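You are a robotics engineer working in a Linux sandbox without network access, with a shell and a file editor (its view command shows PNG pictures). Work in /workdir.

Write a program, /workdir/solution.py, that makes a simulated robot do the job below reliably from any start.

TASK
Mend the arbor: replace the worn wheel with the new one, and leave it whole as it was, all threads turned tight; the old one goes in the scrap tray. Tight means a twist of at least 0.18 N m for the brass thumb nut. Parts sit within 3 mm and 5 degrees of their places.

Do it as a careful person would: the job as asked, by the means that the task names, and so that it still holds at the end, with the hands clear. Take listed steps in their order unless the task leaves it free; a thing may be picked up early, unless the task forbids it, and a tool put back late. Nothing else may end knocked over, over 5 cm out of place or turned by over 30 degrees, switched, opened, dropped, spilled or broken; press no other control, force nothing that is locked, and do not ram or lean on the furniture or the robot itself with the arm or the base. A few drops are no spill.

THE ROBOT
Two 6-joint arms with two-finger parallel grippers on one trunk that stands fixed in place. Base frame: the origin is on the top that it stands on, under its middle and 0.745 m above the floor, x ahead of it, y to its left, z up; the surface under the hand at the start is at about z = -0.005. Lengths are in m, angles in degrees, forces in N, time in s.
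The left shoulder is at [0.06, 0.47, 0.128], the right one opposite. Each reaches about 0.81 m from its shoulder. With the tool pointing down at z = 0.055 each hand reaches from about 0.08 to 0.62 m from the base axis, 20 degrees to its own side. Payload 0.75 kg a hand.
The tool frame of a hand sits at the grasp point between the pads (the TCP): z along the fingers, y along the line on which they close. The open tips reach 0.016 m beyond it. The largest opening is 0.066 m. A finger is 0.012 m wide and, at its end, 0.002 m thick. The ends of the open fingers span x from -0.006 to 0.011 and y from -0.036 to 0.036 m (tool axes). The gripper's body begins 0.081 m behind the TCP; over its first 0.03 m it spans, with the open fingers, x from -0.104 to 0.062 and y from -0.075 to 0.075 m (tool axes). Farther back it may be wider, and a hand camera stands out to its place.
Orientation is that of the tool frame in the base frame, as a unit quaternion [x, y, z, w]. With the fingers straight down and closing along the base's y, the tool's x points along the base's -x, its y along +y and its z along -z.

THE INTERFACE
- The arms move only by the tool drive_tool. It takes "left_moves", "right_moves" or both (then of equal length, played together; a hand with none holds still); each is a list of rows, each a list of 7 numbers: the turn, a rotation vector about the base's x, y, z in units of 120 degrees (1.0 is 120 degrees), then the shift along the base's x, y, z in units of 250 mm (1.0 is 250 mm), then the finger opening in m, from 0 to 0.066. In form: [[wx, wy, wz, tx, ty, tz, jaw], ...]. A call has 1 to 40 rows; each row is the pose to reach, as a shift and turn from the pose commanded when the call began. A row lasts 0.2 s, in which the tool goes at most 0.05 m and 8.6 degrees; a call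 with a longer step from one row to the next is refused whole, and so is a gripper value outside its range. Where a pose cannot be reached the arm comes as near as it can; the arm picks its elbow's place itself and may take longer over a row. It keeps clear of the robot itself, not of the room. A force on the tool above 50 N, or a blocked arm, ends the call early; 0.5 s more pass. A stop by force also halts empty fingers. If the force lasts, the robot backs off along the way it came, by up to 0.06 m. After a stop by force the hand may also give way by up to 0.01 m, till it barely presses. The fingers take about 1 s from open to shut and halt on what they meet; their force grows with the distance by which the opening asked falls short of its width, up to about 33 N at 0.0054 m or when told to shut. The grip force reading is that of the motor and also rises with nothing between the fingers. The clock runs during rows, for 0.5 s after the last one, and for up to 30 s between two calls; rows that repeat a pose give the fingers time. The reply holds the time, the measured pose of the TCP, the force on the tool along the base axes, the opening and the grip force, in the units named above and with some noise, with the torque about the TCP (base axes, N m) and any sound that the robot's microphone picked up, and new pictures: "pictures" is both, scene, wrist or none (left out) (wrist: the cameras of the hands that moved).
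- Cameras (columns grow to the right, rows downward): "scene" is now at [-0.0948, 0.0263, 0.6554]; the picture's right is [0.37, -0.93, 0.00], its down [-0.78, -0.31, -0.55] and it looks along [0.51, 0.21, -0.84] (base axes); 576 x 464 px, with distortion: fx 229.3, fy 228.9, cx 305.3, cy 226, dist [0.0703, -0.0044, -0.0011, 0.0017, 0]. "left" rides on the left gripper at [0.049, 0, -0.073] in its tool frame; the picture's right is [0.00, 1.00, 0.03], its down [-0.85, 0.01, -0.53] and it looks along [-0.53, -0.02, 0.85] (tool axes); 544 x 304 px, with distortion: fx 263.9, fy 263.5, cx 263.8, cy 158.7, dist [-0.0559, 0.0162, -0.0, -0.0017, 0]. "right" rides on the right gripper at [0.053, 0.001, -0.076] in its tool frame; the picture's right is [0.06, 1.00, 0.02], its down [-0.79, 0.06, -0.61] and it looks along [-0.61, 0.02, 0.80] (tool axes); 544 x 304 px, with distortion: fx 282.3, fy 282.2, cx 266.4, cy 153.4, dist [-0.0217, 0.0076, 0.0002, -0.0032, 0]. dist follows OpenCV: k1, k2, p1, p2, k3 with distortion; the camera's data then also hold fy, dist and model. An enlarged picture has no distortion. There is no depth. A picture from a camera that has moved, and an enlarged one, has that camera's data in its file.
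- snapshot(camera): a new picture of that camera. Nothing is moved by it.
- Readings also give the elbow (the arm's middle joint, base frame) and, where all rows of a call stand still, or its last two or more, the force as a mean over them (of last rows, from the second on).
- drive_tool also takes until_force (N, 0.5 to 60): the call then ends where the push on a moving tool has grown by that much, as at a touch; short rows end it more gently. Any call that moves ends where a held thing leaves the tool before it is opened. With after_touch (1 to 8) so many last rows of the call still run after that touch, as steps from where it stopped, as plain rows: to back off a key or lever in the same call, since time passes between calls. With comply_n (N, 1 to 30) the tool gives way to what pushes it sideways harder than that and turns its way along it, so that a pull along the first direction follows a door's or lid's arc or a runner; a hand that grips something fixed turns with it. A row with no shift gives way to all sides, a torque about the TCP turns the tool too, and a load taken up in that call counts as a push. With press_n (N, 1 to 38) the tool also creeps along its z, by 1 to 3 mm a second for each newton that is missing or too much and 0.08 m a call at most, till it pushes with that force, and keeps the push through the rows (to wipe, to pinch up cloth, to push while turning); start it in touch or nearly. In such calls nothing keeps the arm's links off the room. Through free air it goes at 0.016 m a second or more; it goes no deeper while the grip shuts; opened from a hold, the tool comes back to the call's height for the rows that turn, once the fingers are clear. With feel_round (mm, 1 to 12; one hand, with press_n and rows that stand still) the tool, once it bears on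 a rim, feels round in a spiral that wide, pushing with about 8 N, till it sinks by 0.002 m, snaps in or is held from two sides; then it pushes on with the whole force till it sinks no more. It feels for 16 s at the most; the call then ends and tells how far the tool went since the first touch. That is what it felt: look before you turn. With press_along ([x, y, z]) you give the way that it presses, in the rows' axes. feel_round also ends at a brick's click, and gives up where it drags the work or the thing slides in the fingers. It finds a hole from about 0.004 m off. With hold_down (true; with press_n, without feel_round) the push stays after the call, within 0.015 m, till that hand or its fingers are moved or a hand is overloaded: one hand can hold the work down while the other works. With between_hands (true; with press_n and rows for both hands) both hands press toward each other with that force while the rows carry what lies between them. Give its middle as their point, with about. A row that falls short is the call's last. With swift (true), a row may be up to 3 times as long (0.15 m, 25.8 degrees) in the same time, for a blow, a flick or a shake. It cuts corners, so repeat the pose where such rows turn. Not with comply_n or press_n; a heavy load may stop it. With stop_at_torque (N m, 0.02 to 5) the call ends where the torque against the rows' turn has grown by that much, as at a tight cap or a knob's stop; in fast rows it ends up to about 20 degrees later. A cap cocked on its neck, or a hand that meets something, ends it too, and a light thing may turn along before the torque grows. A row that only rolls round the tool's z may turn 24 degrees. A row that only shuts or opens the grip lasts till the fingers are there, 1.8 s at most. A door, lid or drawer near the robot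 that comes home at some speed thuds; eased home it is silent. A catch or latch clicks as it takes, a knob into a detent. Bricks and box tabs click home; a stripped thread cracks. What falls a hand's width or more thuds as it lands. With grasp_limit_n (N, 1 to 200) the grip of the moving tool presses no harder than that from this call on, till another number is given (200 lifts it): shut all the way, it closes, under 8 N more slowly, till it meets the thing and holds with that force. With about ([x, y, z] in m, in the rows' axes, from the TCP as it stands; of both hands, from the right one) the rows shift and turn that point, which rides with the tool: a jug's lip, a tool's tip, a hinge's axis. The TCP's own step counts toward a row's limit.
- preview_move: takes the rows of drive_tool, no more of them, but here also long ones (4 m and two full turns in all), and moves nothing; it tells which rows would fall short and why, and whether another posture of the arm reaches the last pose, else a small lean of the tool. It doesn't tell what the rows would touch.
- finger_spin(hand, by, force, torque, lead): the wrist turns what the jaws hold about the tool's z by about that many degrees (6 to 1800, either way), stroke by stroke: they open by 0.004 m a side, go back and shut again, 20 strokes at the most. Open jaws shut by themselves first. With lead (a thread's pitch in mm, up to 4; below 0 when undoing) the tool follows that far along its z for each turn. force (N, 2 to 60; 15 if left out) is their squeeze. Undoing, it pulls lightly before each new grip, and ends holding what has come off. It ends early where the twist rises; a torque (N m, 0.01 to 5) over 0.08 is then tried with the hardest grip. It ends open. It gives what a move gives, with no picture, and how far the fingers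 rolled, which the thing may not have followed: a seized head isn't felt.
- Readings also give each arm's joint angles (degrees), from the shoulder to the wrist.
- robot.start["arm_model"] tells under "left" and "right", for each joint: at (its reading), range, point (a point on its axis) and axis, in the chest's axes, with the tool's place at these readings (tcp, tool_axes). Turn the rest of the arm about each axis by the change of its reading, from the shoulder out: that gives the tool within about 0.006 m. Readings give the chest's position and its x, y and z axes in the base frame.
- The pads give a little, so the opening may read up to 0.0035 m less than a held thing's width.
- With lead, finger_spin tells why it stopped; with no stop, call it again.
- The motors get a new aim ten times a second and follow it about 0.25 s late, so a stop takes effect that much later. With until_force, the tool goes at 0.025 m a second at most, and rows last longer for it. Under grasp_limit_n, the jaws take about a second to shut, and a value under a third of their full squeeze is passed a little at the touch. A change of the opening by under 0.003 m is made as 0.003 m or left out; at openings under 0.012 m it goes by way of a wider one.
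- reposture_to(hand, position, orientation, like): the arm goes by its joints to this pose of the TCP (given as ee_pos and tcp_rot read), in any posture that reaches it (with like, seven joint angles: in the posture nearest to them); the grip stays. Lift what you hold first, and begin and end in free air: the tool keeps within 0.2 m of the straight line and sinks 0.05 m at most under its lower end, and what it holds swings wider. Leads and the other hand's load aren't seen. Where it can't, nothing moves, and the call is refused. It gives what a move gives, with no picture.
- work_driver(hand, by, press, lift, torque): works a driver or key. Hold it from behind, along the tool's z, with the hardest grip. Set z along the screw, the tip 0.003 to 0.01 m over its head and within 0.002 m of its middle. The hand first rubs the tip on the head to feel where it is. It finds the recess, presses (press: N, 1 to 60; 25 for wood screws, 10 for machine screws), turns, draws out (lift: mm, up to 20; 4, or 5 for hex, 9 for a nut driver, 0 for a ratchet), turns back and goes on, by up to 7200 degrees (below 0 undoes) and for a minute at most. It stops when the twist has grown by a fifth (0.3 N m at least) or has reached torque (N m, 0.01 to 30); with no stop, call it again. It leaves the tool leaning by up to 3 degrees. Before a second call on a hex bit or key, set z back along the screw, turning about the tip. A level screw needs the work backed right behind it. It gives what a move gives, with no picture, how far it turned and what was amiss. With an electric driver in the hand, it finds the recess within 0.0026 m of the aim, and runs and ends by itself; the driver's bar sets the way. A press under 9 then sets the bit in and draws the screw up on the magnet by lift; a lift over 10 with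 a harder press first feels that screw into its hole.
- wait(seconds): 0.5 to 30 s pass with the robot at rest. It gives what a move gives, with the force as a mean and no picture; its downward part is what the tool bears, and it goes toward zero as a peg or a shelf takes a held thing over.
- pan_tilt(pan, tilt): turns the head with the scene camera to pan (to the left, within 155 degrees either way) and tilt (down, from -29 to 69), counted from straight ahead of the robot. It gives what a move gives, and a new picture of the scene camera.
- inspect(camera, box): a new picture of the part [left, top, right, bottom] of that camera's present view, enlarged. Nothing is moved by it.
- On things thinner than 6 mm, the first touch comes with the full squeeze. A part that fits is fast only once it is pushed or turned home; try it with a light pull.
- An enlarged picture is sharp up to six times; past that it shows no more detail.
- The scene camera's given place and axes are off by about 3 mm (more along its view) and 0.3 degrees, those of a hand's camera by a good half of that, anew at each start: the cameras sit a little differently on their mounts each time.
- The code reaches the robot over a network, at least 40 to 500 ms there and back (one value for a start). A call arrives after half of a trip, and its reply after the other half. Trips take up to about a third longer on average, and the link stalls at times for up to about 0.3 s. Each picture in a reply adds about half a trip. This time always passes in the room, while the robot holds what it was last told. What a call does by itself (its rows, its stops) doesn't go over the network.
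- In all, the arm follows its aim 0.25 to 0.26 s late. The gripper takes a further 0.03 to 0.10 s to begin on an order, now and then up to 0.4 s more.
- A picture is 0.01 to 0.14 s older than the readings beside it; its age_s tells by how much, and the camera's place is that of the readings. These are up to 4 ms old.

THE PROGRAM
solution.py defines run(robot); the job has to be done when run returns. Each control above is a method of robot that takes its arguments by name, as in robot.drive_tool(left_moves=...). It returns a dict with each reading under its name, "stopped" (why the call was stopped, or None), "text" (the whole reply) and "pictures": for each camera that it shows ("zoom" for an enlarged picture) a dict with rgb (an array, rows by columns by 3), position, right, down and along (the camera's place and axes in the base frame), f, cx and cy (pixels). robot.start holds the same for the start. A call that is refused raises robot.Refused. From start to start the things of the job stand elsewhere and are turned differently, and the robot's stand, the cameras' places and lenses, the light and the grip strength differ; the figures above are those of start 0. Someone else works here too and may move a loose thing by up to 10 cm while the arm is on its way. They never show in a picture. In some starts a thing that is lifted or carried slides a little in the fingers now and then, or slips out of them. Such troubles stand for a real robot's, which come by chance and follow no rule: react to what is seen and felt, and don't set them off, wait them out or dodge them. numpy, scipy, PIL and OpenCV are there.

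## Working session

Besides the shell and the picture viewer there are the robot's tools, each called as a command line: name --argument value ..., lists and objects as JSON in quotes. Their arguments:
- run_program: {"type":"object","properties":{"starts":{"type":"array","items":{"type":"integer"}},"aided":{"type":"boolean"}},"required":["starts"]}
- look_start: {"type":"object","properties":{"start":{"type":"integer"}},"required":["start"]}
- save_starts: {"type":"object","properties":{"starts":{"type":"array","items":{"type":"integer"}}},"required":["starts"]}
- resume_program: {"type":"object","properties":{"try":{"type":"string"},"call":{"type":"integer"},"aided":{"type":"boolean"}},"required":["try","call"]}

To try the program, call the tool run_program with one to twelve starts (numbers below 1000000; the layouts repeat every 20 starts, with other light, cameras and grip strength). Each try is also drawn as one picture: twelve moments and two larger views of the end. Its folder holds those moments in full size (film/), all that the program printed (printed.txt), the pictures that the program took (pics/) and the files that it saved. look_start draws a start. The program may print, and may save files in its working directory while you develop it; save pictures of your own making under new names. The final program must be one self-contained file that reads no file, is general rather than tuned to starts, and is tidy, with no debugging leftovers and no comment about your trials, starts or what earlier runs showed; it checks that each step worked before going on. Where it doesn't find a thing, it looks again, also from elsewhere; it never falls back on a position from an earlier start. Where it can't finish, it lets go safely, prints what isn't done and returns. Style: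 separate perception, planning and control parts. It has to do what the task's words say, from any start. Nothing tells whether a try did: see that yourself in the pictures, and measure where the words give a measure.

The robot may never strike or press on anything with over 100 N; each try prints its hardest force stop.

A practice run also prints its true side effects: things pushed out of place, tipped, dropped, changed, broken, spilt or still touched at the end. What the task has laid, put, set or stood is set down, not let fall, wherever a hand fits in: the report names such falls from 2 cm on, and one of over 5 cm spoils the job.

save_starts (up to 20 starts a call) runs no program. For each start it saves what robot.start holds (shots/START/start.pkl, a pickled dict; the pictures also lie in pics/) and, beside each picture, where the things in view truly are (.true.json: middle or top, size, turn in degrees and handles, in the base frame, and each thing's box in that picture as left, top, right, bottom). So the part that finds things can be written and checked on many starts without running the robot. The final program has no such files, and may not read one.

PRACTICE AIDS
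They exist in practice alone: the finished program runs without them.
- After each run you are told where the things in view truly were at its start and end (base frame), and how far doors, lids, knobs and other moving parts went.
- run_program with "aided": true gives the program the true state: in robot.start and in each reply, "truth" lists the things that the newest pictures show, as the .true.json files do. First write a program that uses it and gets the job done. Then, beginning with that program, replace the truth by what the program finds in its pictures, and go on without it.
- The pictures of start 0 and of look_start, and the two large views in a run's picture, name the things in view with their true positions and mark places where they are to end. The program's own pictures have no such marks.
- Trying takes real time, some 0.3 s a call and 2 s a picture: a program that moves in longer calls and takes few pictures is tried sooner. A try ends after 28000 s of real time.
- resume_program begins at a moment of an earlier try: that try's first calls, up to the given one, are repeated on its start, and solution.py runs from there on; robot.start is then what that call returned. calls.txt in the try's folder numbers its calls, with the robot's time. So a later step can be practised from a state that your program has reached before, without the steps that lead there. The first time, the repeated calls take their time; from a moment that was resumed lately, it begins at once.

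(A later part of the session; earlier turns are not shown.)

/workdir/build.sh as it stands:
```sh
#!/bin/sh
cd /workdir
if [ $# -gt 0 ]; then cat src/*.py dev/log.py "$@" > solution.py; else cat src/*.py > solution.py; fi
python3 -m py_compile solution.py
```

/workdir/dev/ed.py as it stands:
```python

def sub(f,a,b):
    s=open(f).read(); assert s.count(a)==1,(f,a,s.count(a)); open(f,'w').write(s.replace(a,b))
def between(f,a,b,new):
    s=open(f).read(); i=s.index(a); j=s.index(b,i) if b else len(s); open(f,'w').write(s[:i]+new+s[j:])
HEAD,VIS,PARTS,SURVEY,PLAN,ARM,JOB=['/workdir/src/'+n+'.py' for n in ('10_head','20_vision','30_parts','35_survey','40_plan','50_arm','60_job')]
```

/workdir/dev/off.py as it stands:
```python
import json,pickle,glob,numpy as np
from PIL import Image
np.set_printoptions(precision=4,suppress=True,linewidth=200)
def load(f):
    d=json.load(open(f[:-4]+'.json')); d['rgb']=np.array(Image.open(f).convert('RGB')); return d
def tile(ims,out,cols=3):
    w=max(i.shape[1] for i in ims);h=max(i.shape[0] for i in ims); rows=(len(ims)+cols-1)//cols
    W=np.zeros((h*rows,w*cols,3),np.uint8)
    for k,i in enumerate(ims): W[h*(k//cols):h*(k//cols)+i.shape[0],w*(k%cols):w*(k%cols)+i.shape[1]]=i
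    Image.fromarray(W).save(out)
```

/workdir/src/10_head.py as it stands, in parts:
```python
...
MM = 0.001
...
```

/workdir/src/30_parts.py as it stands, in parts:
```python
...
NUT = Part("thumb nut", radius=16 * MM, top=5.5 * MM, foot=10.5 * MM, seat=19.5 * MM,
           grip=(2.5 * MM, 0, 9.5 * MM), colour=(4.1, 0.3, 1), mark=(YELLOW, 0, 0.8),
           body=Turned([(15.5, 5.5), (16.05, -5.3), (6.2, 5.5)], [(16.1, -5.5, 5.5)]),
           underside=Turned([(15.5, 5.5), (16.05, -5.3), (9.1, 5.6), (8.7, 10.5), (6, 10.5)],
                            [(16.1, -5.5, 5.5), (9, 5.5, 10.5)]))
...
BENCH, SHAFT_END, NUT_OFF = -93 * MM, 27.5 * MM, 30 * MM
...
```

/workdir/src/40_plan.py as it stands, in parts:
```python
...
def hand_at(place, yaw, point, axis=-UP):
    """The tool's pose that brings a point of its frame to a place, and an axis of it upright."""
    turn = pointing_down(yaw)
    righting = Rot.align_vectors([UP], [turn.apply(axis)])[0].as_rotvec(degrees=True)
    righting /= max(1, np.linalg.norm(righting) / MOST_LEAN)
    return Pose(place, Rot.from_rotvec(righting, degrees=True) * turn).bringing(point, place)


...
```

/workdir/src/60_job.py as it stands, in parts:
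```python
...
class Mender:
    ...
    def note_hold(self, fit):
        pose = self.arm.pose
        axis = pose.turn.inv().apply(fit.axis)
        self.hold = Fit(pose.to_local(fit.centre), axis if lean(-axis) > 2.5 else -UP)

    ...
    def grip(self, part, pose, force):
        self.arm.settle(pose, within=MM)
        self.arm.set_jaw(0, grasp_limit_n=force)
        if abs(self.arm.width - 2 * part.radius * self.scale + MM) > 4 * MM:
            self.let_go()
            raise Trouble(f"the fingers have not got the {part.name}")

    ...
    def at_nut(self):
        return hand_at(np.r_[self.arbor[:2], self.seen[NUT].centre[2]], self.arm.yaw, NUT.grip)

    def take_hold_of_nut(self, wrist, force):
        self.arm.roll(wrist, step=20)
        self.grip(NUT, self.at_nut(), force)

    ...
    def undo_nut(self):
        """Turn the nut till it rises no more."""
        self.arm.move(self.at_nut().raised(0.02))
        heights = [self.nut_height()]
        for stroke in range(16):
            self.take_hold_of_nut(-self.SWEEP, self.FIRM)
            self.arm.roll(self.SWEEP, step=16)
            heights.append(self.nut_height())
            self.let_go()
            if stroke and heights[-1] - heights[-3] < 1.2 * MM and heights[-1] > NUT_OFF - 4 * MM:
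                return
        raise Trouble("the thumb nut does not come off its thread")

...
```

```bash
cd /workdir && python3 dev/strokes.py runs/028_* | sed 's/array//g'; python3 - <<'E'
exec(open('dev/ed.py').read())
sub(JOB,'''        return hand_at(np.r_[self.arbor[:2], self.seen[NUT].centre[2]], self.arm.yaw, NUT.grip)
''','''        """The pose with the nut close to the wrist's axis, so that turning does not lever it."""
        place = np.r_[self.arbor[:2], self.seen[NUT].centre[2]]
        return hand_at(place, self.arm.yaw, (0.7 * MM, 0, NUT.grip[2]))
''')
sub(JOB,'''            self.take_hold_of_nut(-self.SWEEP, self.FIRM)
''','''            self.take_hold_of_nut(-self.SWEEP, self.FIRM)
            if heights[-1] > NUT_OFF - MM:      # from here on it may come away in the fingers
                self.held = NUT
                self.note_hold(self.seen[NUT])
''')
E
./build.sh dev/spy.py
```

```text
undo strokes [0 0 0 0 0 0 1 4 5 1 0 0 1]
undo threaded near 56 ('h', ([22. , 22.6, 26.8, 29.3, 29.4])) ('x', ([1.2, 1.6, 2.5, 4.1, 4.5])) ('F', ([ 1.7,  2. ,  5. , 10.3, 11.6])) ('tilt', ([0., 0., 0., 1., 1.]))
undo threaded far 5 ('h', ([23.4, 23.7, 25.8, 28.3, 28.6])) ('x', ([2.1, 2.1, 2.6, 2.8, 2.8])) ('F', ([2.7, 2.8, 4. , 6.9, 7. ])) ('tilt', ([0., 0., 0., 0., 0.]))
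undo free near 30 ('h', ([29.5, 29.5, 30.8, 32.3, 32.7])) ('x', ([1.1, 1.5, 2.6, 3.9, 3.9])) ('F', ([1.1, 1.8, 4. , 8.3, 9.3])) ('tilt', ([0., 0., 0., 1., 1.]))
undo free far 4 ('h', ([29.8, 30. , 31.4, 32.9, 33.1])) ('x', ([1.2, 1.2, 2.2, 3.2, 3.2])) ('F', ([1.6, 1.9, 4.4, 6.7, 6.9])) ('tilt', ([0. , 0. , 0.5, 1. , 1. ]))
down near 86 ('h', ([20.8, 21.2, 24.9, 29.4, 30.4])) ('x', ([0.4, 1.4, 2.6, 3.9, 4.9])) ('F', ([ 0.6,  1.8,  4.4,  8.5, 13. ])) ('tilt', ([0., 0., 1., 1., 1.]))
down far 8 ('h', ([21.9, 22.1, 25.4, 29.4, 29.8])) ('x', ([0.1, 0.7, 2.8, 3.5, 3.6])) ('F', ([3. , 3.5, 5.4, 9. , 9.5])) ('tilt', ([0., 0., 1., 1., 1.]))
```

run_program --starts '[2011,2019,128,2017,2002,2009]' --aided true

```text
start 2011: the program ran to its end; ended at 929 s after 603 calls; force stops 0; side effects: none; picture: runs/036_start2011/film.png
truly, at the start (base frame, m): new wheel middle [0.303, 0.118, 0.002], turned -63.0 degrees; felt wheel middle [0.287, 0.015, 0.079], turned -99.0 degrees; clamping flange middle [0.287, 0.015, 0.092], turned -99.0 degrees; brass thumb nut middle [0.287, 0.015, 0.106], turned 60.0 degrees; worn wheel middle [0.287, 0.015, 0.06], turned -99.0 degrees; scrap tray top [0.414, 0.256, -0.004], turned -31.0 degrees; arbor shaft middle [0.287, 0.015, 0.057], turned -99.0 degrees; rubber grip middle [0.406, -0.179, 0.037], turned -60.0 degrees; end plug middle [0.253, -0.147, 0.003], turned 38.0 degrees; scrap tray middle [0.414, 0.256, 0.005], turned 149.0 degrees; arbor leaflet middle [0.603, 0.165, 0.116], turned -106.0 degrees; lock ring middle [0.31, -0.382, -0.003], turned -60.0 degrees; vee block middle [0.328, 0.541, 0.011], turned -103.0 degrees; brake lever middle [0.373, -0.417, 0.042], turned -110.0 degrees
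truly, at the end (base frame, m): new wheel middle [0.286, 0.015, 0.06], turned -70.0 degrees; felt wheel middle [0.286, 0.015, 0.079], turned -120.0 degrees; clamping flange middle [0.286, 0.015, 0.092], turned -54.0 degrees; brass thumb nut middle [0.287, 0.015, 0.106], turned -35.0 degrees; worn wheel middle [0.409, 0.248, 0.006], turned -115.0 degrees; scrap tray top [0.414, 0.256, -0.004], turned -31.0 degrees; lock ring middle [0.31, -0.382, -0.003], turned -60.0 degrees; brake lever middle [0.373, -0.417, 0.042], turned -110.0 degrees; blue bar end middle [0.185, -0.413, 0.004], turned -77.0 degrees; lock ring middle [0.256, -0.464, -0.003], turned -127.0 degrees; brass bell middle [0.347, -0.511, 0.011], turned -90.0 degrees; rubber grip middle [0.406, -0.179, 0.037], turned -60.0 degrees; vee block middle [0.328, 0.541, 0.011], turned -103.0 degrees; scrap tray middle [0.414, 0.256, 0.005], turned 149.0 degrees; end plug middle [0.253, -0.147, 0.003], turned 38.0 degrees; handlebar leaflet middle [0.536, -0.45, 0.116], turned -99.0 degrees
find the things
calibrate the arm
take off the thumb nut
take off the flange
take off the felt wheel
put the worn wheel in the scrap tray
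fit the new wheel
fit the felt wheel
fit the flange
fit the thumb nut
tighten the thumb nut
  with a twist of 0.51 N m
take the hand clear
The arbor is mended.

start 2019: the program ran to its end; ended at 856 s after 538 calls; force stops 0; side effects: none; picture: runs/036_start2019/film.png
truly, at the start (base frame, m): new wheel middle [0.316, 0.203, 0.001], turned 8.0 degrees; felt wheel middle [0.307, 0.105, 0.076], turned -102.0 degrees; clamping flange middle [0.307, 0.105, 0.089], turned -102.0 degrees; brass thumb nut middle [0.307, 0.105, 0.103], turned 108.0 degrees; worn wheel middle [0.307, 0.105, 0.058], turned -102.0 degrees; scrap tray top [0.459, 0.129, -0.004], turned 89.0 degrees; arbor shaft middle [0.307, 0.105, 0.055], turned -102.0 degrees; brass bell middle [0.367, -0.448, 0.013], turned -147.0 degrees; lock ring middle [0.253, -0.384, -0.002], turned -62.0 degrees; gear shifter middle [0.192, -0.438, 0.0], turned -103.0 degrees; brake lever middle [0.38, -0.312, 0.048], turned -65.0 degrees; handlebar leaflet middle [0.531, -0.372, 0.12], turned -102.0 degrees; scrap tray middle [0.459, 0.129, 0.005], turned -91.0 degrees; lock ring middle [0.25, -0.258, -0.002], turned -108.0 degrees; end plug middle [0.26, -0.03, 0.005], turned 22.0 degrees; blue bar end middle [0.131, -0.297, 0.005], turned -98.0 degrees
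truly, at the end (base frame, m): new wheel middle [0.307, 0.106, 0.058], turned -5.0 degrees; felt wheel middle [0.307, 0.105, 0.076], turned -66.0 degrees; clamping flange middle [0.307, 0.105, 0.089], turned -108.0 degrees; brass thumb nut middle [0.307, 0.105, 0.102], turned 92.0 degrees; worn wheel middle [0.46, 0.125, 0.005], turned -176.0 degrees; scrap tray top [0.46, 0.128, -0.004], turned 89.0 degrees; brass bell middle [0.367, -0.448, 0.013], turned -147.0 degrees; lock ring middle [0.253, -0.384, -0.002], turned -62.0 degrees; gear shifter middle [0.192, -0.438, 0.0], turned -103.0 degrees; brake lever middle [0.38, -0.312, 0.048], turned -65.0 degrees; handlebar leaflet middle [0.531, -0.372, 0.12], turned -102.0 degrees; arbor shaft middle [0.307, 0.105, 0.055], turned -104.0 degrees; lock ring middle [0.25, -0.258, -0.002], turned -108.0 degrees; blue bar end middle [0.131, -0.297, 0.005], turned -98.0 degrees; spacer pillar middle [0.313, 0.644, 0.016], turned -62.0 degrees; vee block middle [0.377, 0.62, 0.009], turned -78.0 degrees
find the things
calibrate the arm
take off the thumb nut
take off the flange
take off the felt wheel
put the worn wheel in the scrap tray
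fit the new wheel
fit the felt wheel
fit the flange
fit the thumb nut
tighten the thumb nut
  with a twist of 0.48 N m
take the hand clear
The arbor is mended.

start 128: the program ran to its end; ended at 746 s after 570 calls; force stops 0; side effects: none; picture: runs/036_start128/film.png
truly, at the start (base frame, m): new wheel middle [0.059, 0.289, 0.003], turned -63.0 degrees; felt wheel middle [0.203, 0.119, 0.08], turned -86.0 degrees; clamping flange middle [0.203, 0.119, 0.094], turned -86.0 degrees; brass thumb nut middle [0.203, 0.119, 0.107], turned -86.0 degrees; worn wheel middle [0.203, 0.119, 0.062], turned -86.0 degrees; scrap tray top [0.207, 0.261, -0.002], turned 91.0 degrees; arbor leaflet middle [0.492, 0.306, 0.128], turned -88.0 degrees; gear shifter middle [0.293, -0.458, 0.001], turned -90.0 degrees; brass bell middle [0.354, -0.381, 0.015], turned -60.0 degrees; lock ring middle [0.281, -0.343, -0.001], turned -97.0 degrees; scrap tray middle [0.207, 0.261, 0.006], turned -89.0 degrees; brake lever middle [0.347, -0.236, 0.049], turned -125.0 degrees; blue bar end middle [0.166, -0.298, 0.006], turned -74.0 degrees; vee block middle [0.145, 0.633, 0.013], turned -70.0 degrees; handlebar leaflet middle [0.549, -0.279, 0.128], turned -86.0 degrees; lock ring middle [0.228, -0.253, -0.001], turned -59.0 degrees
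truly, at the end (base frame, m): new wheel middle [0.203, 0.118, 0.062], turned -14.0 degrees; felt wheel middle [0.203, 0.119, 0.08], turned -94.0 degrees; clamping flange middle [0.203, 0.119, 0.094], turned -86.0 degrees; brass thumb nut middle [0.203, 0.119, 0.107], turned 20.0 degrees; worn wheel middle [0.211, 0.258, 0.007], turned -47.0 degrees; scrap tray top [0.207, 0.261, -0.002], turned 91.0 degrees; gear shifter middle [0.293, -0.458, 0.001], turned -90.0 degrees; brass bell middle [0.354, -0.381, 0.015], turned -60.0 degrees; arbor leaflet middle [0.492, 0.306, 0.128], turned -88.0 degrees; scrap tray middle [0.207, 0.261, 0.006], turned -89.0 degrees; lock ring middle [0.281, -0.343, -0.001], turned -97.0 degrees; arbor shaft middle [0.203, 0.119, 0.059], turned -88.0 degrees; brake lever middle [0.347, -0.236, 0.049], turned -125.0 degrees; blue bar end middle [0.166, -0.298, 0.006], turned -74.0 degrees; handlebar leaflet middle [0.549, -0.279, 0.128], turned -86.0 degrees; lock ring middle [0.228, -0.253, -0.001], turned -59.0 degrees
find the things
calibrate the arm
take off the thumb nut
take off the flange
take off the felt wheel
put the worn wheel in the scrap tray
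fit the new wheel
fit the felt wheel
fit the flange
fit the thumb nut
  stopped in row 1 (left hand): the held thing left the tool; the commanded pose is now the measured one; trying again
tighten the thumb nut
  with a twist of 0.40 N m
take the hand clear
The arbor is mended.

start 2017: the program ran to its end; ended at 624 s after 472 calls; force stops 0; side effects: none; picture: runs/036_start2017/film.png
truly, at the start (base frame, m): new wheel middle [0.168, 0.16, 0.008], turned -45.0 degrees; felt wheel middle [0.272, 0.102, 0.078], turned -88.0 degrees; clamping flange middle [0.272, 0.102, 0.091], turned -88.0 degrees; brass thumb nut middle [0.272, 0.102, 0.105], turned -31.0 degrees; worn wheel middle [0.272, 0.102, 0.061], turned -88.0 degrees; scrap tray top [0.314, 0.283, 0.003], turned 116.0 degrees; gear shifter middle [0.311, -0.435, 0.006], turned -96.0 degrees; brass bell middle [0.383, -0.404, 0.018], turned -137.0 degrees; lock ring middle [0.303, -0.349, 0.004], turned -68.0 degrees; scrap tray middle [0.314, 0.283, 0.012], turned -64.0 degrees; blue bar end middle [0.225, -0.333, 0.011], turned -110.0 degrees; brake lever middle [0.427, -0.326, 0.051], turned -73.0 degrees; arbor leaflet middle [0.56, 0.297, 0.128], turned -92.0 degrees; lock ring middle [0.345, -0.244, 0.004], turned -101.0 degrees; vee block middle [0.184, 0.619, 0.018], turned -88.0 degrees; handlebar leaflet middle [0.606, -0.307, 0.128], turned -88.0 degrees
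truly, at the end (base frame, m): new wheel middle [0.273, 0.102, 0.061], turned -49.0 degrees; felt wheel middle [0.273, 0.102, 0.078], turned -97.0 degrees; clamping flange middle [0.273, 0.101, 0.091], turned -90.0 degrees; brass thumb nut middle [0.272, 0.102, 0.103], turned -29.0 degrees; worn wheel middle [0.318, 0.281, 0.011], turned -58.0 degrees; scrap tray top [0.315, 0.282, 0.003], turned 116.0 degrees; gear shifter middle [0.311, -0.435, 0.006], turned -96.0 degrees; brass bell middle [0.383, -0.404, 0.018], turned -137.0 degrees; scrap tray middle [0.315, 0.282, 0.012], turned -64.0 degrees; lock ring middle [0.303, -0.349, 0.004], turned -68.0 degrees; blue bar end middle [0.225, -0.333, 0.011], turned -110.0 degrees; brake lever middle [0.427, -0.326, 0.051], turned -73.0 degrees; arbor shaft middle [0.272, 0.102, 0.058], turned -88.0 degrees; lock ring middle [0.345, -0.244, 0.004], turned -101.0 degrees; arbor leaflet middle [0.56, 0.297, 0.128], turned -92.0 degrees; vee block middle [0.184, 0.619, 0.018], turned -88.0 degrees
find the things
calibrate the arm
take off the thumb nut
take off the flange
take off the felt wheel
put the worn wheel in the scrap tray
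fit the new wheel
fit the felt wheel
fit the flange
fit the thumb nut
tighten the thumb nut
  with a twist of 0.42 N m
take the hand clear
The arbor is mended.

start 2002: the program ran to its end; ended at 676 s after 531 calls; force stops 0; side effects: none; picture: runs/036_start2002/film.png
truly, at the start (base frame, m): new wheel middle [0.108, 0.207, 0.006], turned 134.0 degrees; felt wheel middle [0.291, 0.053, 0.081], turned -95.0 degrees; clamping flange middle [0.291, 0.053, 0.095], turned -95.0 degrees; brass thumb nut middle [0.291, 0.053, 0.11], turned 86.0 degrees; worn wheel middle [0.291, 0.053, 0.063], turned -95.0 degrees; scrap tray top [0.362, 0.238, 0.0], turned -140.0 degrees; scrap tray middle [0.362, 0.238, 0.009], turned 40.0 degrees; arbor leaflet middle [0.597, 0.244, 0.138], turned -100.0 degrees; brass bell middle [0.357, -0.531, 0.015], turned -96.0 degrees; gear shifter middle [0.29, -0.503, 0.003], turned -96.0 degrees; lock ring middle [0.337, -0.439, 0.001], turned -41.0 degrees; brake lever middle [0.412, -0.413, 0.045], turned -86.0 degrees; blue bar end middle [0.229, -0.413, 0.007], turned -130.0 degrees; lock ring middle [0.275, -0.31, 0.001], turned -90.0 degrees; handlebar leaflet middle [0.572, -0.393, 0.138], turned -95.0 degrees; vee block middle [0.234, 0.592, 0.016], turned -105.0 degrees
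truly, at the end (base frame, m): new wheel middle [0.29, 0.053, 0.063], turned 150.0 degrees; felt wheel middle [0.291, 0.052, 0.081], turned -102.0 degrees; clamping flange middle [0.291, 0.053, 0.095], turned -95.0 degrees; brass thumb nut middle [0.291, 0.053, 0.108], turned -166.0 degrees; worn wheel middle [0.366, 0.233, 0.009], turned -125.0 degrees; scrap tray top [0.362, 0.238, 0.0], turned -140.0 degrees; brass bell middle [0.357, -0.531, 0.015], turned -96.0 degrees; gear shifter middle [0.29, -0.503, 0.003], turned -96.0 degrees; lock ring middle [0.337, -0.439, 0.001], turned -41.0 degrees; brake lever middle [0.412, -0.413, 0.045], turned -86.0 degrees; blue bar end middle [0.229, -0.413, 0.007], turned -130.0 degrees; scrap tray middle [0.362, 0.238, 0.009], turned 40.0 degrees; lock ring middle [0.275, -0.31, 0.001], turned -90.0 degrees; handlebar leaflet middle [0.572, -0.393, 0.138], turned -95.0 degrees; vee block middle [0.234, 0.592, 0.016], turned -105.0 degrees; spacer pillar middle [0.166, 0.605, 0.02], turned -137.0 degrees
find the things
calibrate the arm
take off the thumb nut
take off the flange
take off the felt wheel
put the worn wheel in the scrap tray
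fit the new wheel
fit the felt wheel
fit the flange
fit the thumb nut
tighten the thumb nut
  with a twist of 0.40 N m
take the hand clear
The arbor is mended.

start 2009: the program ran to its end; ended at 645 s after 489 calls; force stops 0; side effects: none; picture: runs/036_start2009/film.png
truly, at the start (base frame, m): new wheel middle [0.15, 0.274, 0.004], turned 32.0 degrees; felt wheel middle [0.229, 0.12, 0.082], turned -88.0 degrees; clamping flange middle [0.229, 0.12, 0.096], turned -88.0 degrees; brass thumb nut middle [0.229, 0.12, 0.112], turned 109.0 degrees; worn wheel middle [0.229, 0.12, 0.063], turned -88.0 degrees; scrap tray top [0.295, 0.239, -0.002], turned -90.0 degrees; scrap tray middle [0.295, 0.239, 0.007], turned 90.0 degrees; gear shifter middle [0.287, -0.469, 0.002], turned -89.0 degrees; arbor leaflet middle [0.512, 0.148, 0.122], turned -80.0 degrees; brass bell middle [0.361, -0.377, 0.016], turned -92.0 degrees; lock ring middle [0.308, -0.33, 0.0], turned -142.0 degrees; blue bar end middle [0.204, -0.309, 0.007], turned -73.0 degrees; brake lever middle [0.412, -0.273, 0.051], turned -98.0 degrees; vee block middle [0.195, 0.643, 0.011], turned -77.0 degrees; handlebar leaflet middle [0.566, -0.285, 0.122], turned -88.0 degrees; lock ring middle [0.333, -0.231, 0.0], turned -66.0 degrees
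truly, at the end (base frame, m): new wheel middle [0.229, 0.12, 0.063], turned 16.0 degrees; felt wheel middle [0.229, 0.12, 0.082], turned -82.0 degrees; clamping flange middle [0.229, 0.12, 0.096], turned -84.0 degrees; brass thumb nut middle [0.229, 0.12, 0.109], turned 64.0 degrees; worn wheel middle [0.296, 0.239, 0.008], turned -74.0 degrees; scrap tray top [0.295, 0.239, -0.002], turned -90.0 degrees; gear shifter middle [0.287, -0.469, 0.002], turned -89.0 degrees; brass bell middle [0.361, -0.377, 0.016], turned -92.0 degrees; scrap tray middle [0.295, 0.239, 0.007], turned 90.0 degrees; lock ring middle [0.308, -0.33, 0.0], turned -142.0 degrees; arbor shaft middle [0.229, 0.12, 0.06], turned -89.0 degrees; blue bar end middle [0.204, -0.309, 0.007], turned -73.0 degrees; brake lever middle [0.412, -0.273, 0.051], turned -98.0 degrees; handlebar leaflet middle [0.566, -0.285, 0.122], turned -88.0 degrees; lock ring middle [0.333, -0.231, 0.0], turned -66.0 degrees; arbor leaflet middle [0.512, 0.148, 0.122], turned -80.0 degrees
find the things
calibrate the arm
take off the thumb nut
take off the flange
take off the felt wheel
put the worn wheel in the scrap tray
fit the new wheel
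fit the felt wheel
fit the flange
fit the thumb nut
tighten the thumb nut
  with a twist of 0.38 N m
take the hand clear
The arbor is mended.
```

```bash
cd /workdir && ./build.sh && rm -rf backup/src_036 && cp -r src backup/src_036; python3 dev/strokes.py runs/036_* | sed 's/array//g'
```

```text
undo strokes [0 0 0 0 0 0 2 1 1 1 1]
undo threaded near 16 ('h', ([22.2, 23.2, 26.4, 29.1, 29.1])) ('x', ([-0.9, -0.6,  0.2,  1.5,  2. ])) ('F', ([0.7, 0.7, 2.5, 4.4, 4.8])) ('tilt', ([0. , 0. , 0.5, 1. , 1. ]))
undo threaded far 15 ('h', ([23.1, 24. , 26.2, 29.1, 29.2])) ('x', ([0.2, 0.2, 0.8, 1.5, 1.5])) ('F', ([0.9, 1.6, 2.9, 7.2, 7.5])) ('tilt', ([0., 0., 0., 1., 1.]))
undo free near 7 ('h', ([29.9, 29.9, 30.5, 31.2, 31.4])) ('x', ([0.1, 0.2, 0.9, 1.4, 1.6])) ('F', ([1.4, 1.4, 2. , 4.4, 5.1])) ('tilt', ([0. , 0. , 0. , 1.7, 2. ]))
undo free far 8 ('h', ([29.7, 29.8, 31.1, 31.9, 32. ])) ('x', ([-0.1, -0.1,  0.4,  1.3,  1.4])) ('F', ([1.4, 1.6, 4.3, 5.1, 5.1])) ('tilt', ([0., 0., 0., 1., 1.]))
down near 24 ('h', ([21. , 21.1, 25. , 29.2, 29.4])) ('x', ([-0.7, -0.5,  0.6,  1.5,  1.8])) ('F', ([0.6, 0.8, 2.1, 4.8, 7. ])) ('tilt', ([0., 0., 1., 1., 1.]))
down far 24 ('h', ([20.9, 21.2, 25.1, 29.4, 31.1])) ('x', ([-0.5, -0.4,  0.5,  1.9,  2.4])) ('F', ([0.6, 0.8, 2.6, 6.8, 7.8])) ('tilt', ([0. , 0. , 0.5, 1. , 1. ]))
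```

run_program --starts '[3010,3011,3012,3013,3014,3015,3016,3017,3018,3019]'

```text
start 3010: the program ran to its end; ended at 630 s after 502 calls; force stops 0; side effects: none; picture: runs/037_start3010/film.png
truly, at the start (base frame, m): new wheel middle [0.092, 0.244, 0.0], turned -28.0 degrees; felt wheel middle [0.166, 0.092, 0.072], turned -89.0 degrees; clamping flange middle [0.166, 0.092, 0.085], turned -89.0 degrees; brass thumb nut middle [0.166, 0.092, 0.099], turned -128.0 degrees; worn wheel middle [0.166, 0.092, 0.055], turned -89.0 degrees; scrap tray top [0.295, 0.189, -0.005], turned 88.0 degrees; arbor leaflet middle [0.463, 0.267, 0.12], turned -91.0 degrees; brake lever middle [0.278, -0.353, 0.04], turned -97.0 degrees; handlebar leaflet middle [0.492, -0.323, 0.12], turned -89.0 degrees; scrap tray middle [0.295, 0.189, 0.004], turned -92.0 degrees
truly, at the end (base frame, m): new wheel middle [0.166, 0.091, 0.055], turned 25.0 degrees; felt wheel middle [0.166, 0.092, 0.072], turned -84.0 degrees; clamping flange middle [0.166, 0.092, 0.085], turned -100.0 degrees; brass thumb nut middle [0.166, 0.092, 0.098], turned -119.0 degrees; worn wheel middle [0.298, 0.188, 0.004], turned -154.0 degrees; scrap tray top [0.296, 0.188, -0.005], turned 88.0 degrees; brass bell middle [0.281, -0.478, 0.01], turned -51.0 degrees; brake lever middle [0.278, -0.353, 0.04], turned -97.0 degrees; arbor leaflet middle [0.463, 0.267, 0.12], turned -91.0 degrees; gear shifter middle [0.189, -0.462, -0.002], turned -100.0 degrees; handlebar leaflet middle [0.492, -0.323, 0.12], turned -89.0 degrees; lock ring middle [0.204, -0.363, -0.004], turned -89.0 degrees; scrap tray middle [0.296, 0.188, 0.004], turned -92.0 degrees; blue bar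 end middle [0.124, -0.332, 0.002], turned -63.0 degrees; lock ring middle [0.169, -0.3, -0.004], turned -55.0 degrees; arbor shaft middle [0.166, 0.092, 0.052], turned -90.0 degrees
find the things
calibrate the arm
take off the thumb nut
take off the flange
take off the felt wheel
put the worn wheel in the scrap tray
fit the new wheel
fit the felt wheel
fit the flange
fit the thumb nut
tighten the thumb nut
  with a twist of 0.50 N m
take the hand clear
The arbor is mended.

start 3011: the program ran to its end; ended at 831 s after 575 calls; force stops 0; side effects: none; picture: runs/037_start3011/film.png
truly, at the start (base frame, m): new wheel middle [0.303, 0.118, 0.002], turned -63.0 degrees; felt wheel middle [0.287, 0.015, 0.079], turned -99.0 degrees; clamping flange middle [0.287, 0.015, 0.092], turned -99.0 degrees; brass thumb nut middle [0.287, 0.015, 0.106], turned 60.0 degrees; worn wheel middle [0.287, 0.015, 0.06], turned -99.0 degrees; scrap tray top [0.414, 0.256, -0.004], turned -31.0 degrees; rubber grip middle [0.406, -0.179, 0.037], turned -60.0 degrees; end plug middle [0.253, -0.147, 0.003], turned 38.0 degrees; scrap tray middle [0.414, 0.256, 0.005], turned 149.0 degrees; arbor leaflet middle [0.603, 0.165, 0.116], turned -106.0 degrees; lock ring middle [0.31, -0.382, -0.003], turned -60.0 degrees; vee block middle [0.328, 0.541, 0.011], turned -103.0 degrees; brake lever middle [0.373, -0.417, 0.042], turned -110.0 degrees; blue bar end middle [0.185, -0.413, 0.004], turned -77.0 degrees; handlebar leaflet middle [0.536, -0.45, 0.116], turned -99.0 degrees
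truly, at the end (base frame, m): new wheel middle [0.286, 0.014, 0.06], turned -68.0 degrees; felt wheel middle [0.287, 0.014, 0.078], turned -129.0 degrees; clamping flange middle [0.286, 0.015, 0.092], turned -66.0 degrees; brass thumb nut middle [0.287, 0.015, 0.106], turned 177.0 degrees; worn wheel middle [0.413, 0.253, 0.006], turned -105.0 degrees; scrap tray top [0.415, 0.255, -0.004], turned -31.0 degrees; lock ring middle [0.31, -0.382, -0.003], turned -60.0 degrees; brake lever middle [0.373, -0.417, 0.042], turned -110.0 degrees; blue bar end middle [0.185, -0.413, 0.004], turned -77.0 degrees; lock ring middle [0.256, -0.464, -0.003], turned -127.0 degrees; brass bell middle [0.347, -0.511, 0.011], turned -90.0 degrees; rubber grip middle [0.406, -0.179, 0.037], turned -60.0 degrees; vee block middle [0.328, 0.541, 0.011], turned -103.0 degrees; scrap tray middle [0.415, 0.255, 0.005], turned 149.0 degrees; end plug middle [0.253, -0.147, 0.003], turned 38.0 degrees; handlebar leaflet middle [0.536, -0.45, 0.116], turned -99.0 degrees
find the things
calibrate the arm
take off the thumb nut
take off the flange
take off the felt wheel
put the worn wheel in the scrap tray
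fit the new wheel
fit the felt wheel
fit the flange
fit the thumb nut
tighten the thumb nut
  with a twist of 0.43 N m
take the hand clear
The arbor is mended.

start 3012: the program ran to its end; ended at 662 s after 531 calls; force stops 0; side effects: none; picture: runs/037_start3012/film.png
truly, at the start (base frame, m): new wheel middle [0.205, 0.268, 0.007], turned 169.0 degrees; felt wheel middle [0.304, 0.125, 0.077], turned -99.0 degrees; clamping flange middle [0.304, 0.125, 0.09], turned -99.0 degrees; brass thumb nut middle [0.304, 0.125, 0.105], turned -112.0 degrees; worn wheel middle [0.304, 0.125, 0.06], turned -99.0 degrees; scrap tray top [0.419, 0.323, 0.003], turned 80.0 degrees; brass bell middle [0.384, -0.47, 0.018], turned -144.0 degrees; lock ring middle [0.228, -0.33, 0.004], turned -98.0 degrees; brake lever middle [0.404, -0.286, 0.05], turned -106.0 degrees; handlebar leaflet middle [0.555, -0.339, 0.138], turned -99.0 degrees; lock ring middle [0.293, -0.264, 0.004], turned -85.0 degrees; scrap tray middle [0.419, 0.323, 0.012], turned -100.0 degrees; arbor shaft middle [0.304, 0.125, 0.058], turned -99.0 degrees; vee block middle [0.279, 0.631, 0.016], turned -67.0 degrees
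truly, at the end (base frame, m): new wheel middle [0.304, 0.124, 0.06], turned -152.0 degrees; felt wheel middle [0.304, 0.124, 0.077], turned -104.0 degrees; clamping flange middle [0.303, 0.124, 0.09], turned -111.0 degrees; brass thumb nut middle [0.304, 0.125, 0.102], turned -146.0 degrees; worn wheel middle [0.423, 0.32, 0.011], turned -104.0 degrees; scrap tray top [0.419, 0.323, 0.003], turned 80.0 degrees; brass bell middle [0.384, -0.47, 0.018], turned -144.0 degrees; gear shifter middle [0.25, -0.425, 0.006], turned -99.0 degrees; blue bar end middle [0.169, -0.36, 0.01], turned -67.0 degrees; lock ring middle [0.228, -0.33, 0.004], turned -98.0 degrees; arbor shaft middle [0.304, 0.125, 0.058], turned -99.0 degrees; scrap tray middle [0.419, 0.323, 0.012], turned -100.0 degrees; brake lever middle [0.404, -0.286, 0.05], turned -106.0 degrees; handlebar leaflet middle [0.555, -0.339, 0.138], turned -99.0 degrees; lock ring middle [0.293, -0.264, 0.004], turned -85.0 degrees; vee block middle [0.279, 0.631, 0.016], turned -67.0 degrees
find the things
calibrate the arm
take off the thumb nut
take off the flange
take off the felt wheel
put the worn wheel in the scrap tray
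fit the new wheel
fit the felt wheel
fit the flange
fit the thumb nut
tighten the thumb nut
  with a twist of 0.48 N m
take the hand clear
The arbor is mended.

start 3013: the program ran to its end; ended at 791 s after 503 calls; force stops 0; side effects: none; picture: runs/037_start3013/film.png
truly, at the start (base frame, m): new wheel middle [0.11, 0.144, 0.003], turned -152.0 degrees; felt wheel middle [0.24, 0.105, 0.074], turned -80.0 degrees; clamping flange middle [0.24, 0.105, 0.087], turned -80.0 degrees; brass thumb nut middle [0.24, 0.105, 0.102], turned -22.0 degrees; worn wheel middle [0.24, 0.105, 0.057], turned -80.0 degrees; scrap tray top [0.229, 0.279, -0.001], turned -5.0 degrees; gear shifter middle [0.31, -0.469, 0.001], turned -129.0 degrees; arbor leaflet middle [0.496, 0.313, 0.137], turned -85.0 degrees; blue bar end middle [0.285, -0.352, 0.006], turned -98.0 degrees; lock ring middle [0.339, -0.375, 0.0], turned -84.0 degrees; scrap tray middle [0.229, 0.279, 0.008], turned 175.0 degrees; brass bell middle [0.477, -0.418, 0.013], turned -36.0 degrees; brake lever middle [0.406, -0.273, 0.044], turned -120.0 degrees; lock ring middle [0.356, -0.222, 0.0], turned -124.0 degrees; rubber grip middle [0.365, 0.011, 0.039], turned -127.0 degrees
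truly, at the end (base frame, m): new wheel middle [0.24, 0.105, 0.057], turned -147.0 degrees; felt wheel middle [0.24, 0.105, 0.074], turned -77.0 degrees; clamping flange middle [0.24, 0.105, 0.086], turned -78.0 degrees; brass thumb nut middle [0.24, 0.105, 0.099], turned 84.0 degrees; worn wheel middle [0.226, 0.277, 0.007], turned -47.0 degrees; scrap tray top [0.229, 0.279, -0.001], turned -5.0 degrees; gear shifter middle [0.31, -0.469, 0.001], turned -129.0 degrees; scrap tray middle [0.229, 0.279, 0.008], turned 175.0 degrees; arbor leaflet middle [0.496, 0.313, 0.137], turned -85.0 degrees; blue bar end middle [0.285, -0.352, 0.006], turned -98.0 degrees; lock ring middle [0.339, -0.375, 0.0], turned -84.0 degrees; brass bell middle [0.477, -0.418, 0.013], turned -36.0 degrees; arbor shaft middle [0.24, 0.105, 0.054], turned -82.0 degrees; brake lever middle [0.406, -0.273, 0.044], turned -120.0 degrees; lock ring middle [0.356, -0.222, 0.0], turned -124.0 degrees; vee block middle [0.131, 0.641, 0.012], turned -60.0 degrees
find the things
calibrate the arm
take off the thumb nut
take off the flange
take off the felt wheel
put the worn wheel in the scrap tray
fit the new wheel
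fit the felt wheel
fit the flange
fit the thumb nut
tighten the thumb nut
  with a twist of 0.39 N m
take the hand clear
The arbor is mended.

start 3014: the program ran to its end; ended at 671 s after 530 calls; force stops 0; side effects: none; picture: runs/037_start3014/film.png
truly, at the start (base frame, m): new wheel middle [0.031, 0.228, 0.0], turned 135.0 degrees; felt wheel middle [0.184, 0.124, 0.072], turned -83.0 degrees; clamping flange middle [0.184, 0.124, 0.085], turned -83.0 degrees; brass thumb nut middle [0.184, 0.124, 0.097], turned -83.0 degrees; worn wheel middle [0.184, 0.124, 0.055], turned -83.0 degrees; scrap tray top [0.188, 0.271, -0.004], turned 41.0 degrees; gear shifter middle [0.251, -0.426, -0.002], turned -96.0 degrees; arbor leaflet middle [0.434, 0.24, 0.12], turned -88.0 degrees; brass bell middle [0.333, -0.355, 0.01], turned -71.0 degrees; lock ring middle [0.252, -0.315, -0.004], turned -62.0 degrees; blue bar end middle [0.127, -0.334, 0.003], turned -39.0 degrees; brake lever middle [0.343, -0.231, 0.041], turned -76.0 degrees; scrap tray middle [0.188, 0.271, 0.004], turned -139.0 degrees; lock ring middle [0.236, -0.24, -0.004], turned -78.0 degrees; handlebar leaflet middle [0.548, -0.257, 0.12], turned -83.0 degrees
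truly, at the end (base frame, m): new wheel middle [0.184, 0.124, 0.055], turned 118.0 degrees; felt wheel middle [0.184, 0.124, 0.072], turned -90.0 degrees; clamping flange middle [0.184, 0.124, 0.085], turned -94.0 degrees; brass thumb nut middle [0.184, 0.124, 0.097], turned -88.0 degrees; worn wheel middle [0.183, 0.269, 0.004], turned -112.0 degrees; scrap tray top [0.189, 0.271, -0.004], turned 41.0 degrees; arbor leaflet middle [0.434, 0.24, 0.12], turned -88.0 degrees; gear shifter middle [0.251, -0.426, -0.002], turned -96.0 degrees; brass bell middle [0.333, -0.355, 0.01], turned -71.0 degrees; scrap tray middle [0.189, 0.271, 0.004], turned -139.0 degrees; arbor shaft middle [0.184, 0.124, 0.052], turned -85.0 degrees; lock ring middle [0.252, -0.315, -0.004], turned -62.0 degrees; blue bar end middle [0.127, -0.334, 0.003], turned -39.0 degrees; brake lever middle [0.343, -0.231, 0.041], turned -76.0 degrees; lock ring middle [0.236, -0.24, -0.004], turned -78.0 degrees; handlebar leaflet middle [0.548, -0.257, 0.12], turned -83.0 degrees
find the things
calibrate the arm
take off the thumb nut
take off the flange
take off the felt wheel
put the worn wheel in the scrap tray
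fit the new wheel
fit the felt wheel
fit the flange
fit the thumb nut
tighten the thumb nut
  with a twist of 0.43 N m
take the hand clear
The arbor is mended.

start 3015: the program ran to its end; ended at 617 s after 497 calls; force stops 0; side effects: none; picture: runs/037_start3015/film.png
truly, at the start (base frame, m): new wheel middle [0.164, 0.136, 0.001], turned 116.0 degrees; felt wheel middle [0.288, 0.123, 0.076], turned -86.0 degrees; clamping flange middle [0.288, 0.123, 0.089], turned -86.0 degrees; brass thumb nut middle [0.288, 0.123, 0.102], turned -86.0 degrees; worn wheel middle [0.288, 0.123, 0.058], turned -86.0 degrees; scrap tray top [0.28, 0.314, -0.004], turned 96.0 degrees; scrap tray middle [0.28, 0.314, 0.005], turned -84.0 degrees; gear shifter middle [0.353, -0.482, -0.001], turned -46.0 degrees; brass bell middle [0.386, -0.394, 0.011], turned -70.0 degrees; blue bar end middle [0.228, -0.381, 0.004], turned -71.0 degrees; arbor leaflet middle [0.583, 0.278, 0.131], turned -83.0 degrees; lock ring middle [0.299, -0.335, -0.003], turned -140.0 degrees; brake lever middle [0.451, -0.306, 0.043], turned -143.0 degrees; vee block middle [0.158, 0.624, 0.011], turned -129.0 degrees; lock ring middle [0.309, -0.225, -0.003], turned -44.0 degrees; handlebar leaflet middle [0.634, -0.276, 0.131], turned -86.0 degrees
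truly, at the end (base frame, m): new wheel middle [0.288, 0.123, 0.058], turned 125.0 degrees; felt wheel middle [0.289, 0.123, 0.076], turned -95.0 degrees; clamping flange middle [0.288, 0.123, 0.089], turned -80.0 degrees; brass thumb nut middle [0.288, 0.123, 0.102], turned 148.0 degrees; worn wheel middle [0.282, 0.311, 0.005], turned -79.0 degrees; scrap tray top [0.28, 0.314, -0.004], turned 96.0 degrees; scrap tray middle [0.28, 0.314, 0.005], turned -84.0 degrees; gear shifter middle [0.353, -0.482, -0.001], turned -46.0 degrees; brass bell middle [0.386, -0.394, 0.011], turned -70.0 degrees; blue bar end middle [0.228, -0.381, 0.004], turned -71.0 degrees; lock ring middle [0.299, -0.335, -0.003], turned -140.0 degrees; arbor shaft middle [0.288, 0.123, 0.055], turned -88.0 degrees; brake lever middle [0.451, -0.306, 0.043], turned -143.0 degrees; lock ring middle [0.309, -0.225, -0.003], turned -44.0 degrees; arbor leaflet middle [0.583, 0.278, 0.131], turned -83.0 degrees; vee block middle [0.158, 0.624, 0.011], turned -129.0 degrees
find the things
calibrate the arm
take off the thumb nut
take off the flange
take off the felt wheel
put the worn wheel in the scrap tray
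fit the new wheel
fit the felt wheel
fit the flange
fit the thumb nut
tighten the thumb nut
  with a twist of 0.45 N m
take the hand clear
The arbor is mended.

start 3016: the program ran to its end; ended at 759 s after 506 calls; force stops 0; side effects: none; picture: runs/037_start3016/film.png
truly, at the start (base frame, m): new wheel middle [0.184, 0.153, 0.009], turned 93.0 degrees; felt wheel middle [0.279, 0.147, 0.087], turned -83.0 degrees; clamping flange middle [0.279, 0.147, 0.101], turned -83.0 degrees; brass thumb nut middle [0.279, 0.147, 0.117], turned 45.0 degrees; worn wheel middle [0.279, 0.147, 0.068], turned -83.0 degrees; scrap tray top [0.323, 0.315, 0.003], turned 95.0 degrees; gear shifter middle [0.398, -0.448, 0.006], turned -40.0 degrees; blue bar end middle [0.238, -0.351, 0.01], turned -71.0 degrees; brass bell middle [0.476, -0.419, 0.018], turned -93.0 degrees; lock ring middle [0.341, -0.307, 0.004], turned -96.0 degrees; arbor shaft middle [0.279, 0.147, 0.065], turned -83.0 degrees; scrap tray middle [0.323, 0.315, 0.013], turned -85.0 degrees; lock ring middle [0.408, -0.233, 0.004], turned -114.0 degrees; arbor leaflet middle [0.569, 0.307, 0.134], turned -77.0 degrees; brake lever middle [0.468, -0.183, 0.049], turned -121.0 degrees
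truly, at the end (base frame, m): new wheel middle [0.28, 0.147, 0.068], turned 69.0 degrees; felt wheel middle [0.279, 0.147, 0.087], turned -155.0 degrees; clamping flange middle [0.28, 0.147, 0.101], turned -77.0 degrees; brass thumb nut middle [0.28, 0.147, 0.115], turned 102.0 degrees; worn wheel middle [0.328, 0.316, 0.013], turned -67.0 degrees; scrap tray top [0.324, 0.315, 0.003], turned 95.0 degrees; scrap tray middle [0.324, 0.315, 0.013], turned -85.0 degrees; gear shifter middle [0.398, -0.448, 0.006], turned -40.0 degrees; arbor shaft middle [0.28, 0.147, 0.065], turned -85.0 degrees; blue bar end middle [0.238, -0.351, 0.01], turned -71.0 degrees; brass bell middle [0.476, -0.419, 0.018], turned -93.0 degrees; lock ring middle [0.341, -0.307, 0.004], turned -96.0 degrees; arbor leaflet middle [0.569, 0.307, 0.134], turned -77.0 degrees; lock ring middle [0.408, -0.233, 0.004], turned -114.0 degrees; brake lever middle [0.468, -0.183, 0.049], turned -121.0 degrees; vee block middle [0.148, 0.655, 0.018], turned -83.0 degrees
find the things
calibrate the arm
take off the thumb nut
take off the flange
take off the felt wheel
put the worn wheel in the scrap tray
fit the new wheel
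fit the felt wheel
fit the flange
fit the thumb nut
tighten the thumb nut
  with a twist of 0.58 N m
take the hand clear
The arbor is mended.

start 3017: the program ran to its end; ended at 688 s after 544 calls; force stops 0; side effects: none; picture: runs/037_start3017/film.png
truly, at the start (base frame, m): new wheel middle [0.168, 0.16, 0.008], turned -45.0 degrees; felt wheel middle [0.272, 0.102, 0.078], turned -88.0 degrees; clamping flange middle [0.272, 0.102, 0.091], turned -88.0 degrees; brass thumb nut middle [0.272, 0.102, 0.105], turned -31.0 degrees; worn wheel middle [0.272, 0.102, 0.061], turned -88.0 degrees; scrap tray top [0.314, 0.283, 0.003], turned 116.0 degrees; gear shifter middle [0.311, -0.435, 0.006], turned -96.0 degrees; brass bell middle [0.383, -0.404, 0.018], turned -137.0 degrees; lock ring middle [0.303, -0.349, 0.004], turned -68.0 degrees; blue bar end middle [0.225, -0.333, 0.011], turned -110.0 degrees; brake lever middle [0.427, -0.326, 0.051], turned -73.0 degrees; scrap tray middle [0.314, 0.283, 0.012], turned -64.0 degrees; arbor shaft middle [0.272, 0.102, 0.058], turned -88.0 degrees; lock ring middle [0.345, -0.244, 0.004], turned -101.0 degrees; arbor leaflet middle [0.56, 0.297, 0.128], turned -92.0 degrees; handlebar leaflet middle [0.606, -0.307, 0.128], turned -88.0 degrees
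truly, at the end (base frame, m): new wheel middle [0.273, 0.102, 0.061], turned -39.0 degrees; felt wheel middle [0.272, 0.102, 0.078], turned -90.0 degrees; clamping flange middle [0.272, 0.102, 0.091], turned -98.0 degrees; brass thumb nut middle [0.272, 0.102, 0.103], turned -74.0 degrees; worn wheel middle [0.314, 0.282, 0.011], turned -48.0 degrees; scrap tray top [0.315, 0.282, 0.003], turned 116.0 degrees; gear shifter middle [0.311, -0.435, 0.006], turned -96.0 degrees; brass bell middle [0.383, -0.404, 0.018], turned -137.0 degrees; scrap tray middle [0.315, 0.282, 0.012], turned -64.0 degrees; lock ring middle [0.303, -0.349, 0.004], turned -68.0 degrees; blue bar end middle [0.225, -0.333, 0.011], turned -110.0 degrees; brake lever middle [0.427, -0.326, 0.051], turned -73.0 degrees; arbor shaft middle [0.272, 0.102, 0.058], turned -90.0 degrees; lock ring middle [0.345, -0.244, 0.004], turned -101.0 degrees; arbor leaflet middle [0.56, 0.297, 0.128], turned -92.0 degrees; vee block middle [0.184, 0.619, 0.018], turned -88.0 degrees
find the things
calibrate the arm
take off the thumb nut
take off the flange
take off the felt wheel
put the worn wheel in the scrap tray
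fit the new wheel
fit the felt wheel
fit the flange
fit the thumb nut
tighten the thumb nut
  with a twist of 0.44 N m
take the hand clear
The arbor is mended.

start 3018: the program ran to its end; ended at 598 s after 493 calls; force stops 0; side effects: none; picture: runs/037_start3018/film.png
truly, at the start (base frame, m): new wheel middle [0.305, 0.209, -0.001], turned 73.0 degrees; felt wheel middle [0.269, 0.073, 0.073], turned -90.0 degrees; clamping flange middle [0.269, 0.073, 0.087], turned -90.0 degrees; brass thumb nut middle [0.269, 0.073, 0.102], turned 159.0 degrees; worn wheel middle [0.269, 0.073, 0.056], turned -90.0 degrees; scrap tray top [0.132, 0.177, -0.006], turned -1.0 degrees; lock ring middle [0.3, -0.438, -0.005], turned -104.0 degrees; gear shifter middle [0.291, -0.547, -0.003], turned -91.0 degrees; brass bell middle [0.418, -0.526, 0.009], turned -121.0 degrees; brake lever middle [0.417, -0.359, 0.04], turned -86.0 degrees; blue bar end middle [0.178, -0.348, 0.001], turned -45.0 degrees; lock ring middle [0.281, -0.299, -0.005], turned -143.0 degrees; vee block middle [0.203, 0.593, 0.009], turned -90.0 degrees; arbor leaflet middle [0.6, 0.146, 0.128], turned -91.0 degrees; handlebar leaflet middle [0.585, -0.35, 0.128], turned -90.0 degrees; vee block middle [0.204, 0.663, 0.009], turned -90.0 degrees
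truly, at the end (base frame, m): new wheel middle [0.27, 0.073, 0.055], turned 57.0 degrees; felt wheel middle [0.269, 0.073, 0.073], turned -88.0 degrees; clamping flange middle [0.269, 0.073, 0.087], turned -29.0 degrees; brass thumb nut middle [0.269, 0.073, 0.1], turned 117.0 degrees; worn wheel middle [0.134, 0.175, 0.003], turned -77.0 degrees; scrap tray top [0.132, 0.177, -0.006], turned -1.0 degrees; lock ring middle [0.3, -0.438, -0.005], turned -104.0 degrees; gear shifter middle [0.291, -0.547, -0.003], turned -91.0 degrees; brass bell middle [0.418, -0.526, 0.009], turned -121.0 degrees; brake lever middle [0.417, -0.359, 0.04], turned -86.0 degrees; blue bar end middle [0.178, -0.348, 0.001], turned -45.0 degrees; lock ring middle [0.281, -0.299, -0.005], turned -143.0 degrees; handlebar leaflet middle [0.585, -0.35, 0.128], turned -90.0 degrees; scrap tray middle [0.132, 0.177, 0.003], turned 179.0 degrees; arbor shaft middle [0.269, 0.073, 0.053], turned -92.0 degrees; vee block middle [0.203, 0.593, 0.009], turned -90.0 degrees
find the things
calibrate the arm
take off the thumb nut
take off the flange
take off the felt wheel
put the worn wheel in the scrap tray
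fit the new wheel
fit the felt wheel
fit the flange
fit the thumb nut
tighten the thumb nut
  with a twist of 0.39 N m
take the hand clear
The arbor is mended.

start 3019: the program ran to its end; ended at 802 s after 561 calls; force stops 0; side effects: none; picture: runs/037_start3019/film.png
truly, at the start (base frame, m): new wheel middle [0.316, 0.203, 0.001], turned 8.0 degrees; felt wheel middle [0.307, 0.105, 0.076], turned -102.0 degrees; clamping flange middle [0.307, 0.105, 0.089], turned -102.0 degrees; brass thumb nut middle [0.307, 0.105, 0.103], turned 108.0 degrees; worn wheel middle [0.307, 0.105, 0.058], turned -102.0 degrees; scrap tray top [0.459, 0.129, -0.004], turned 89.0 degrees; brass bell middle [0.367, -0.448, 0.013], turned -147.0 degrees; lock ring middle [0.253, -0.384, -0.002], turned -62.0 degrees; gear shifter middle [0.192, -0.438, 0.0], turned -103.0 degrees; brake lever middle [0.38, -0.312, 0.048], turned -65.0 degrees; handlebar leaflet middle [0.531, -0.372, 0.12], turned -102.0 degrees; scrap tray middle [0.459, 0.129, 0.005], turned -91.0 degrees; vee block middle [0.377, 0.62, 0.009], turned -78.0 degrees; lock ring middle [0.25, -0.258, -0.002], turned -108.0 degrees; spacer pillar middle [0.313, 0.644, 0.016], turned -62.0 degrees; blue bar end middle [0.131, -0.297, 0.005], turned -98.0 degrees
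truly, at the end (base frame, m): new wheel middle [0.307, 0.105, 0.058], turned -1.0 degrees; felt wheel middle [0.307, 0.105, 0.076], turned -116.0 degrees; clamping flange middle [0.307, 0.105, 0.089], turned -105.0 degrees; brass thumb nut middle [0.307, 0.105, 0.102], turned 85.0 degrees; worn wheel middle [0.461, 0.124, 0.005], turned -176.0 degrees; scrap tray top [0.459, 0.129, -0.004], turned 89.0 degrees; brass bell middle [0.367, -0.448, 0.013], turned -147.0 degrees; lock ring middle [0.253, -0.384, -0.002], turned -62.0 degrees; gear shifter middle [0.192, -0.438, 0.0], turned -103.0 degrees; brake lever middle [0.38, -0.312, 0.048], turned -65.0 degrees; handlebar leaflet middle [0.531, -0.372, 0.12], turned -102.0 degrees; arbor shaft middle [0.307, 0.105, 0.055], turned -103.0 degrees; lock ring middle [0.25, -0.258, -0.002], turned -108.0 degrees; blue bar end middle [0.131, -0.297, 0.005], turned -98.0 degrees; spacer pillar middle [0.313, 0.644, 0.016], turned -62.0 degrees; vee block middle [0.377, 0.62, 0.009], turned -78.0 degrees
find the things
calibrate the arm
take off the thumb nut
take off the flange
take off the felt wheel
put the worn wheel in the scrap tray
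fit the new wheel
fit the felt wheel
fit the flange
fit the thumb nut
tighten the thumb nut
  with a twist of 0.52 N m
take the hand clear
The arbor is mended.
```

```bash
cd /workdir && cmp solution.py runs/037_start3019/solution.py && echo same; grep -n -E "Spy|truth|pickle|imwrite" solution.py; awk 'length>100' solution.py | wc -l; python3 - <<'E'
import glob,sys
sys.path.insert(0,'dev')
from off import *
ims=[]
for r in sorted(glob.glob('runs/037_*')):
    im=Image.open(sorted(f for f in glob.glob(r+'/film/*') if f.endswith(('png','jpg')) and Image.open(f).size==(576,464))[-1]).convert('RGB')
    ims.append(np.array(im.crop((150,130,380,310))))
tile(ims,'/tmp/o.png',5)
E
```

```text
same
0Traceback (most recent call last):
  File "<stdin>", line 6, in <module>
IndexError: list index out of range
```

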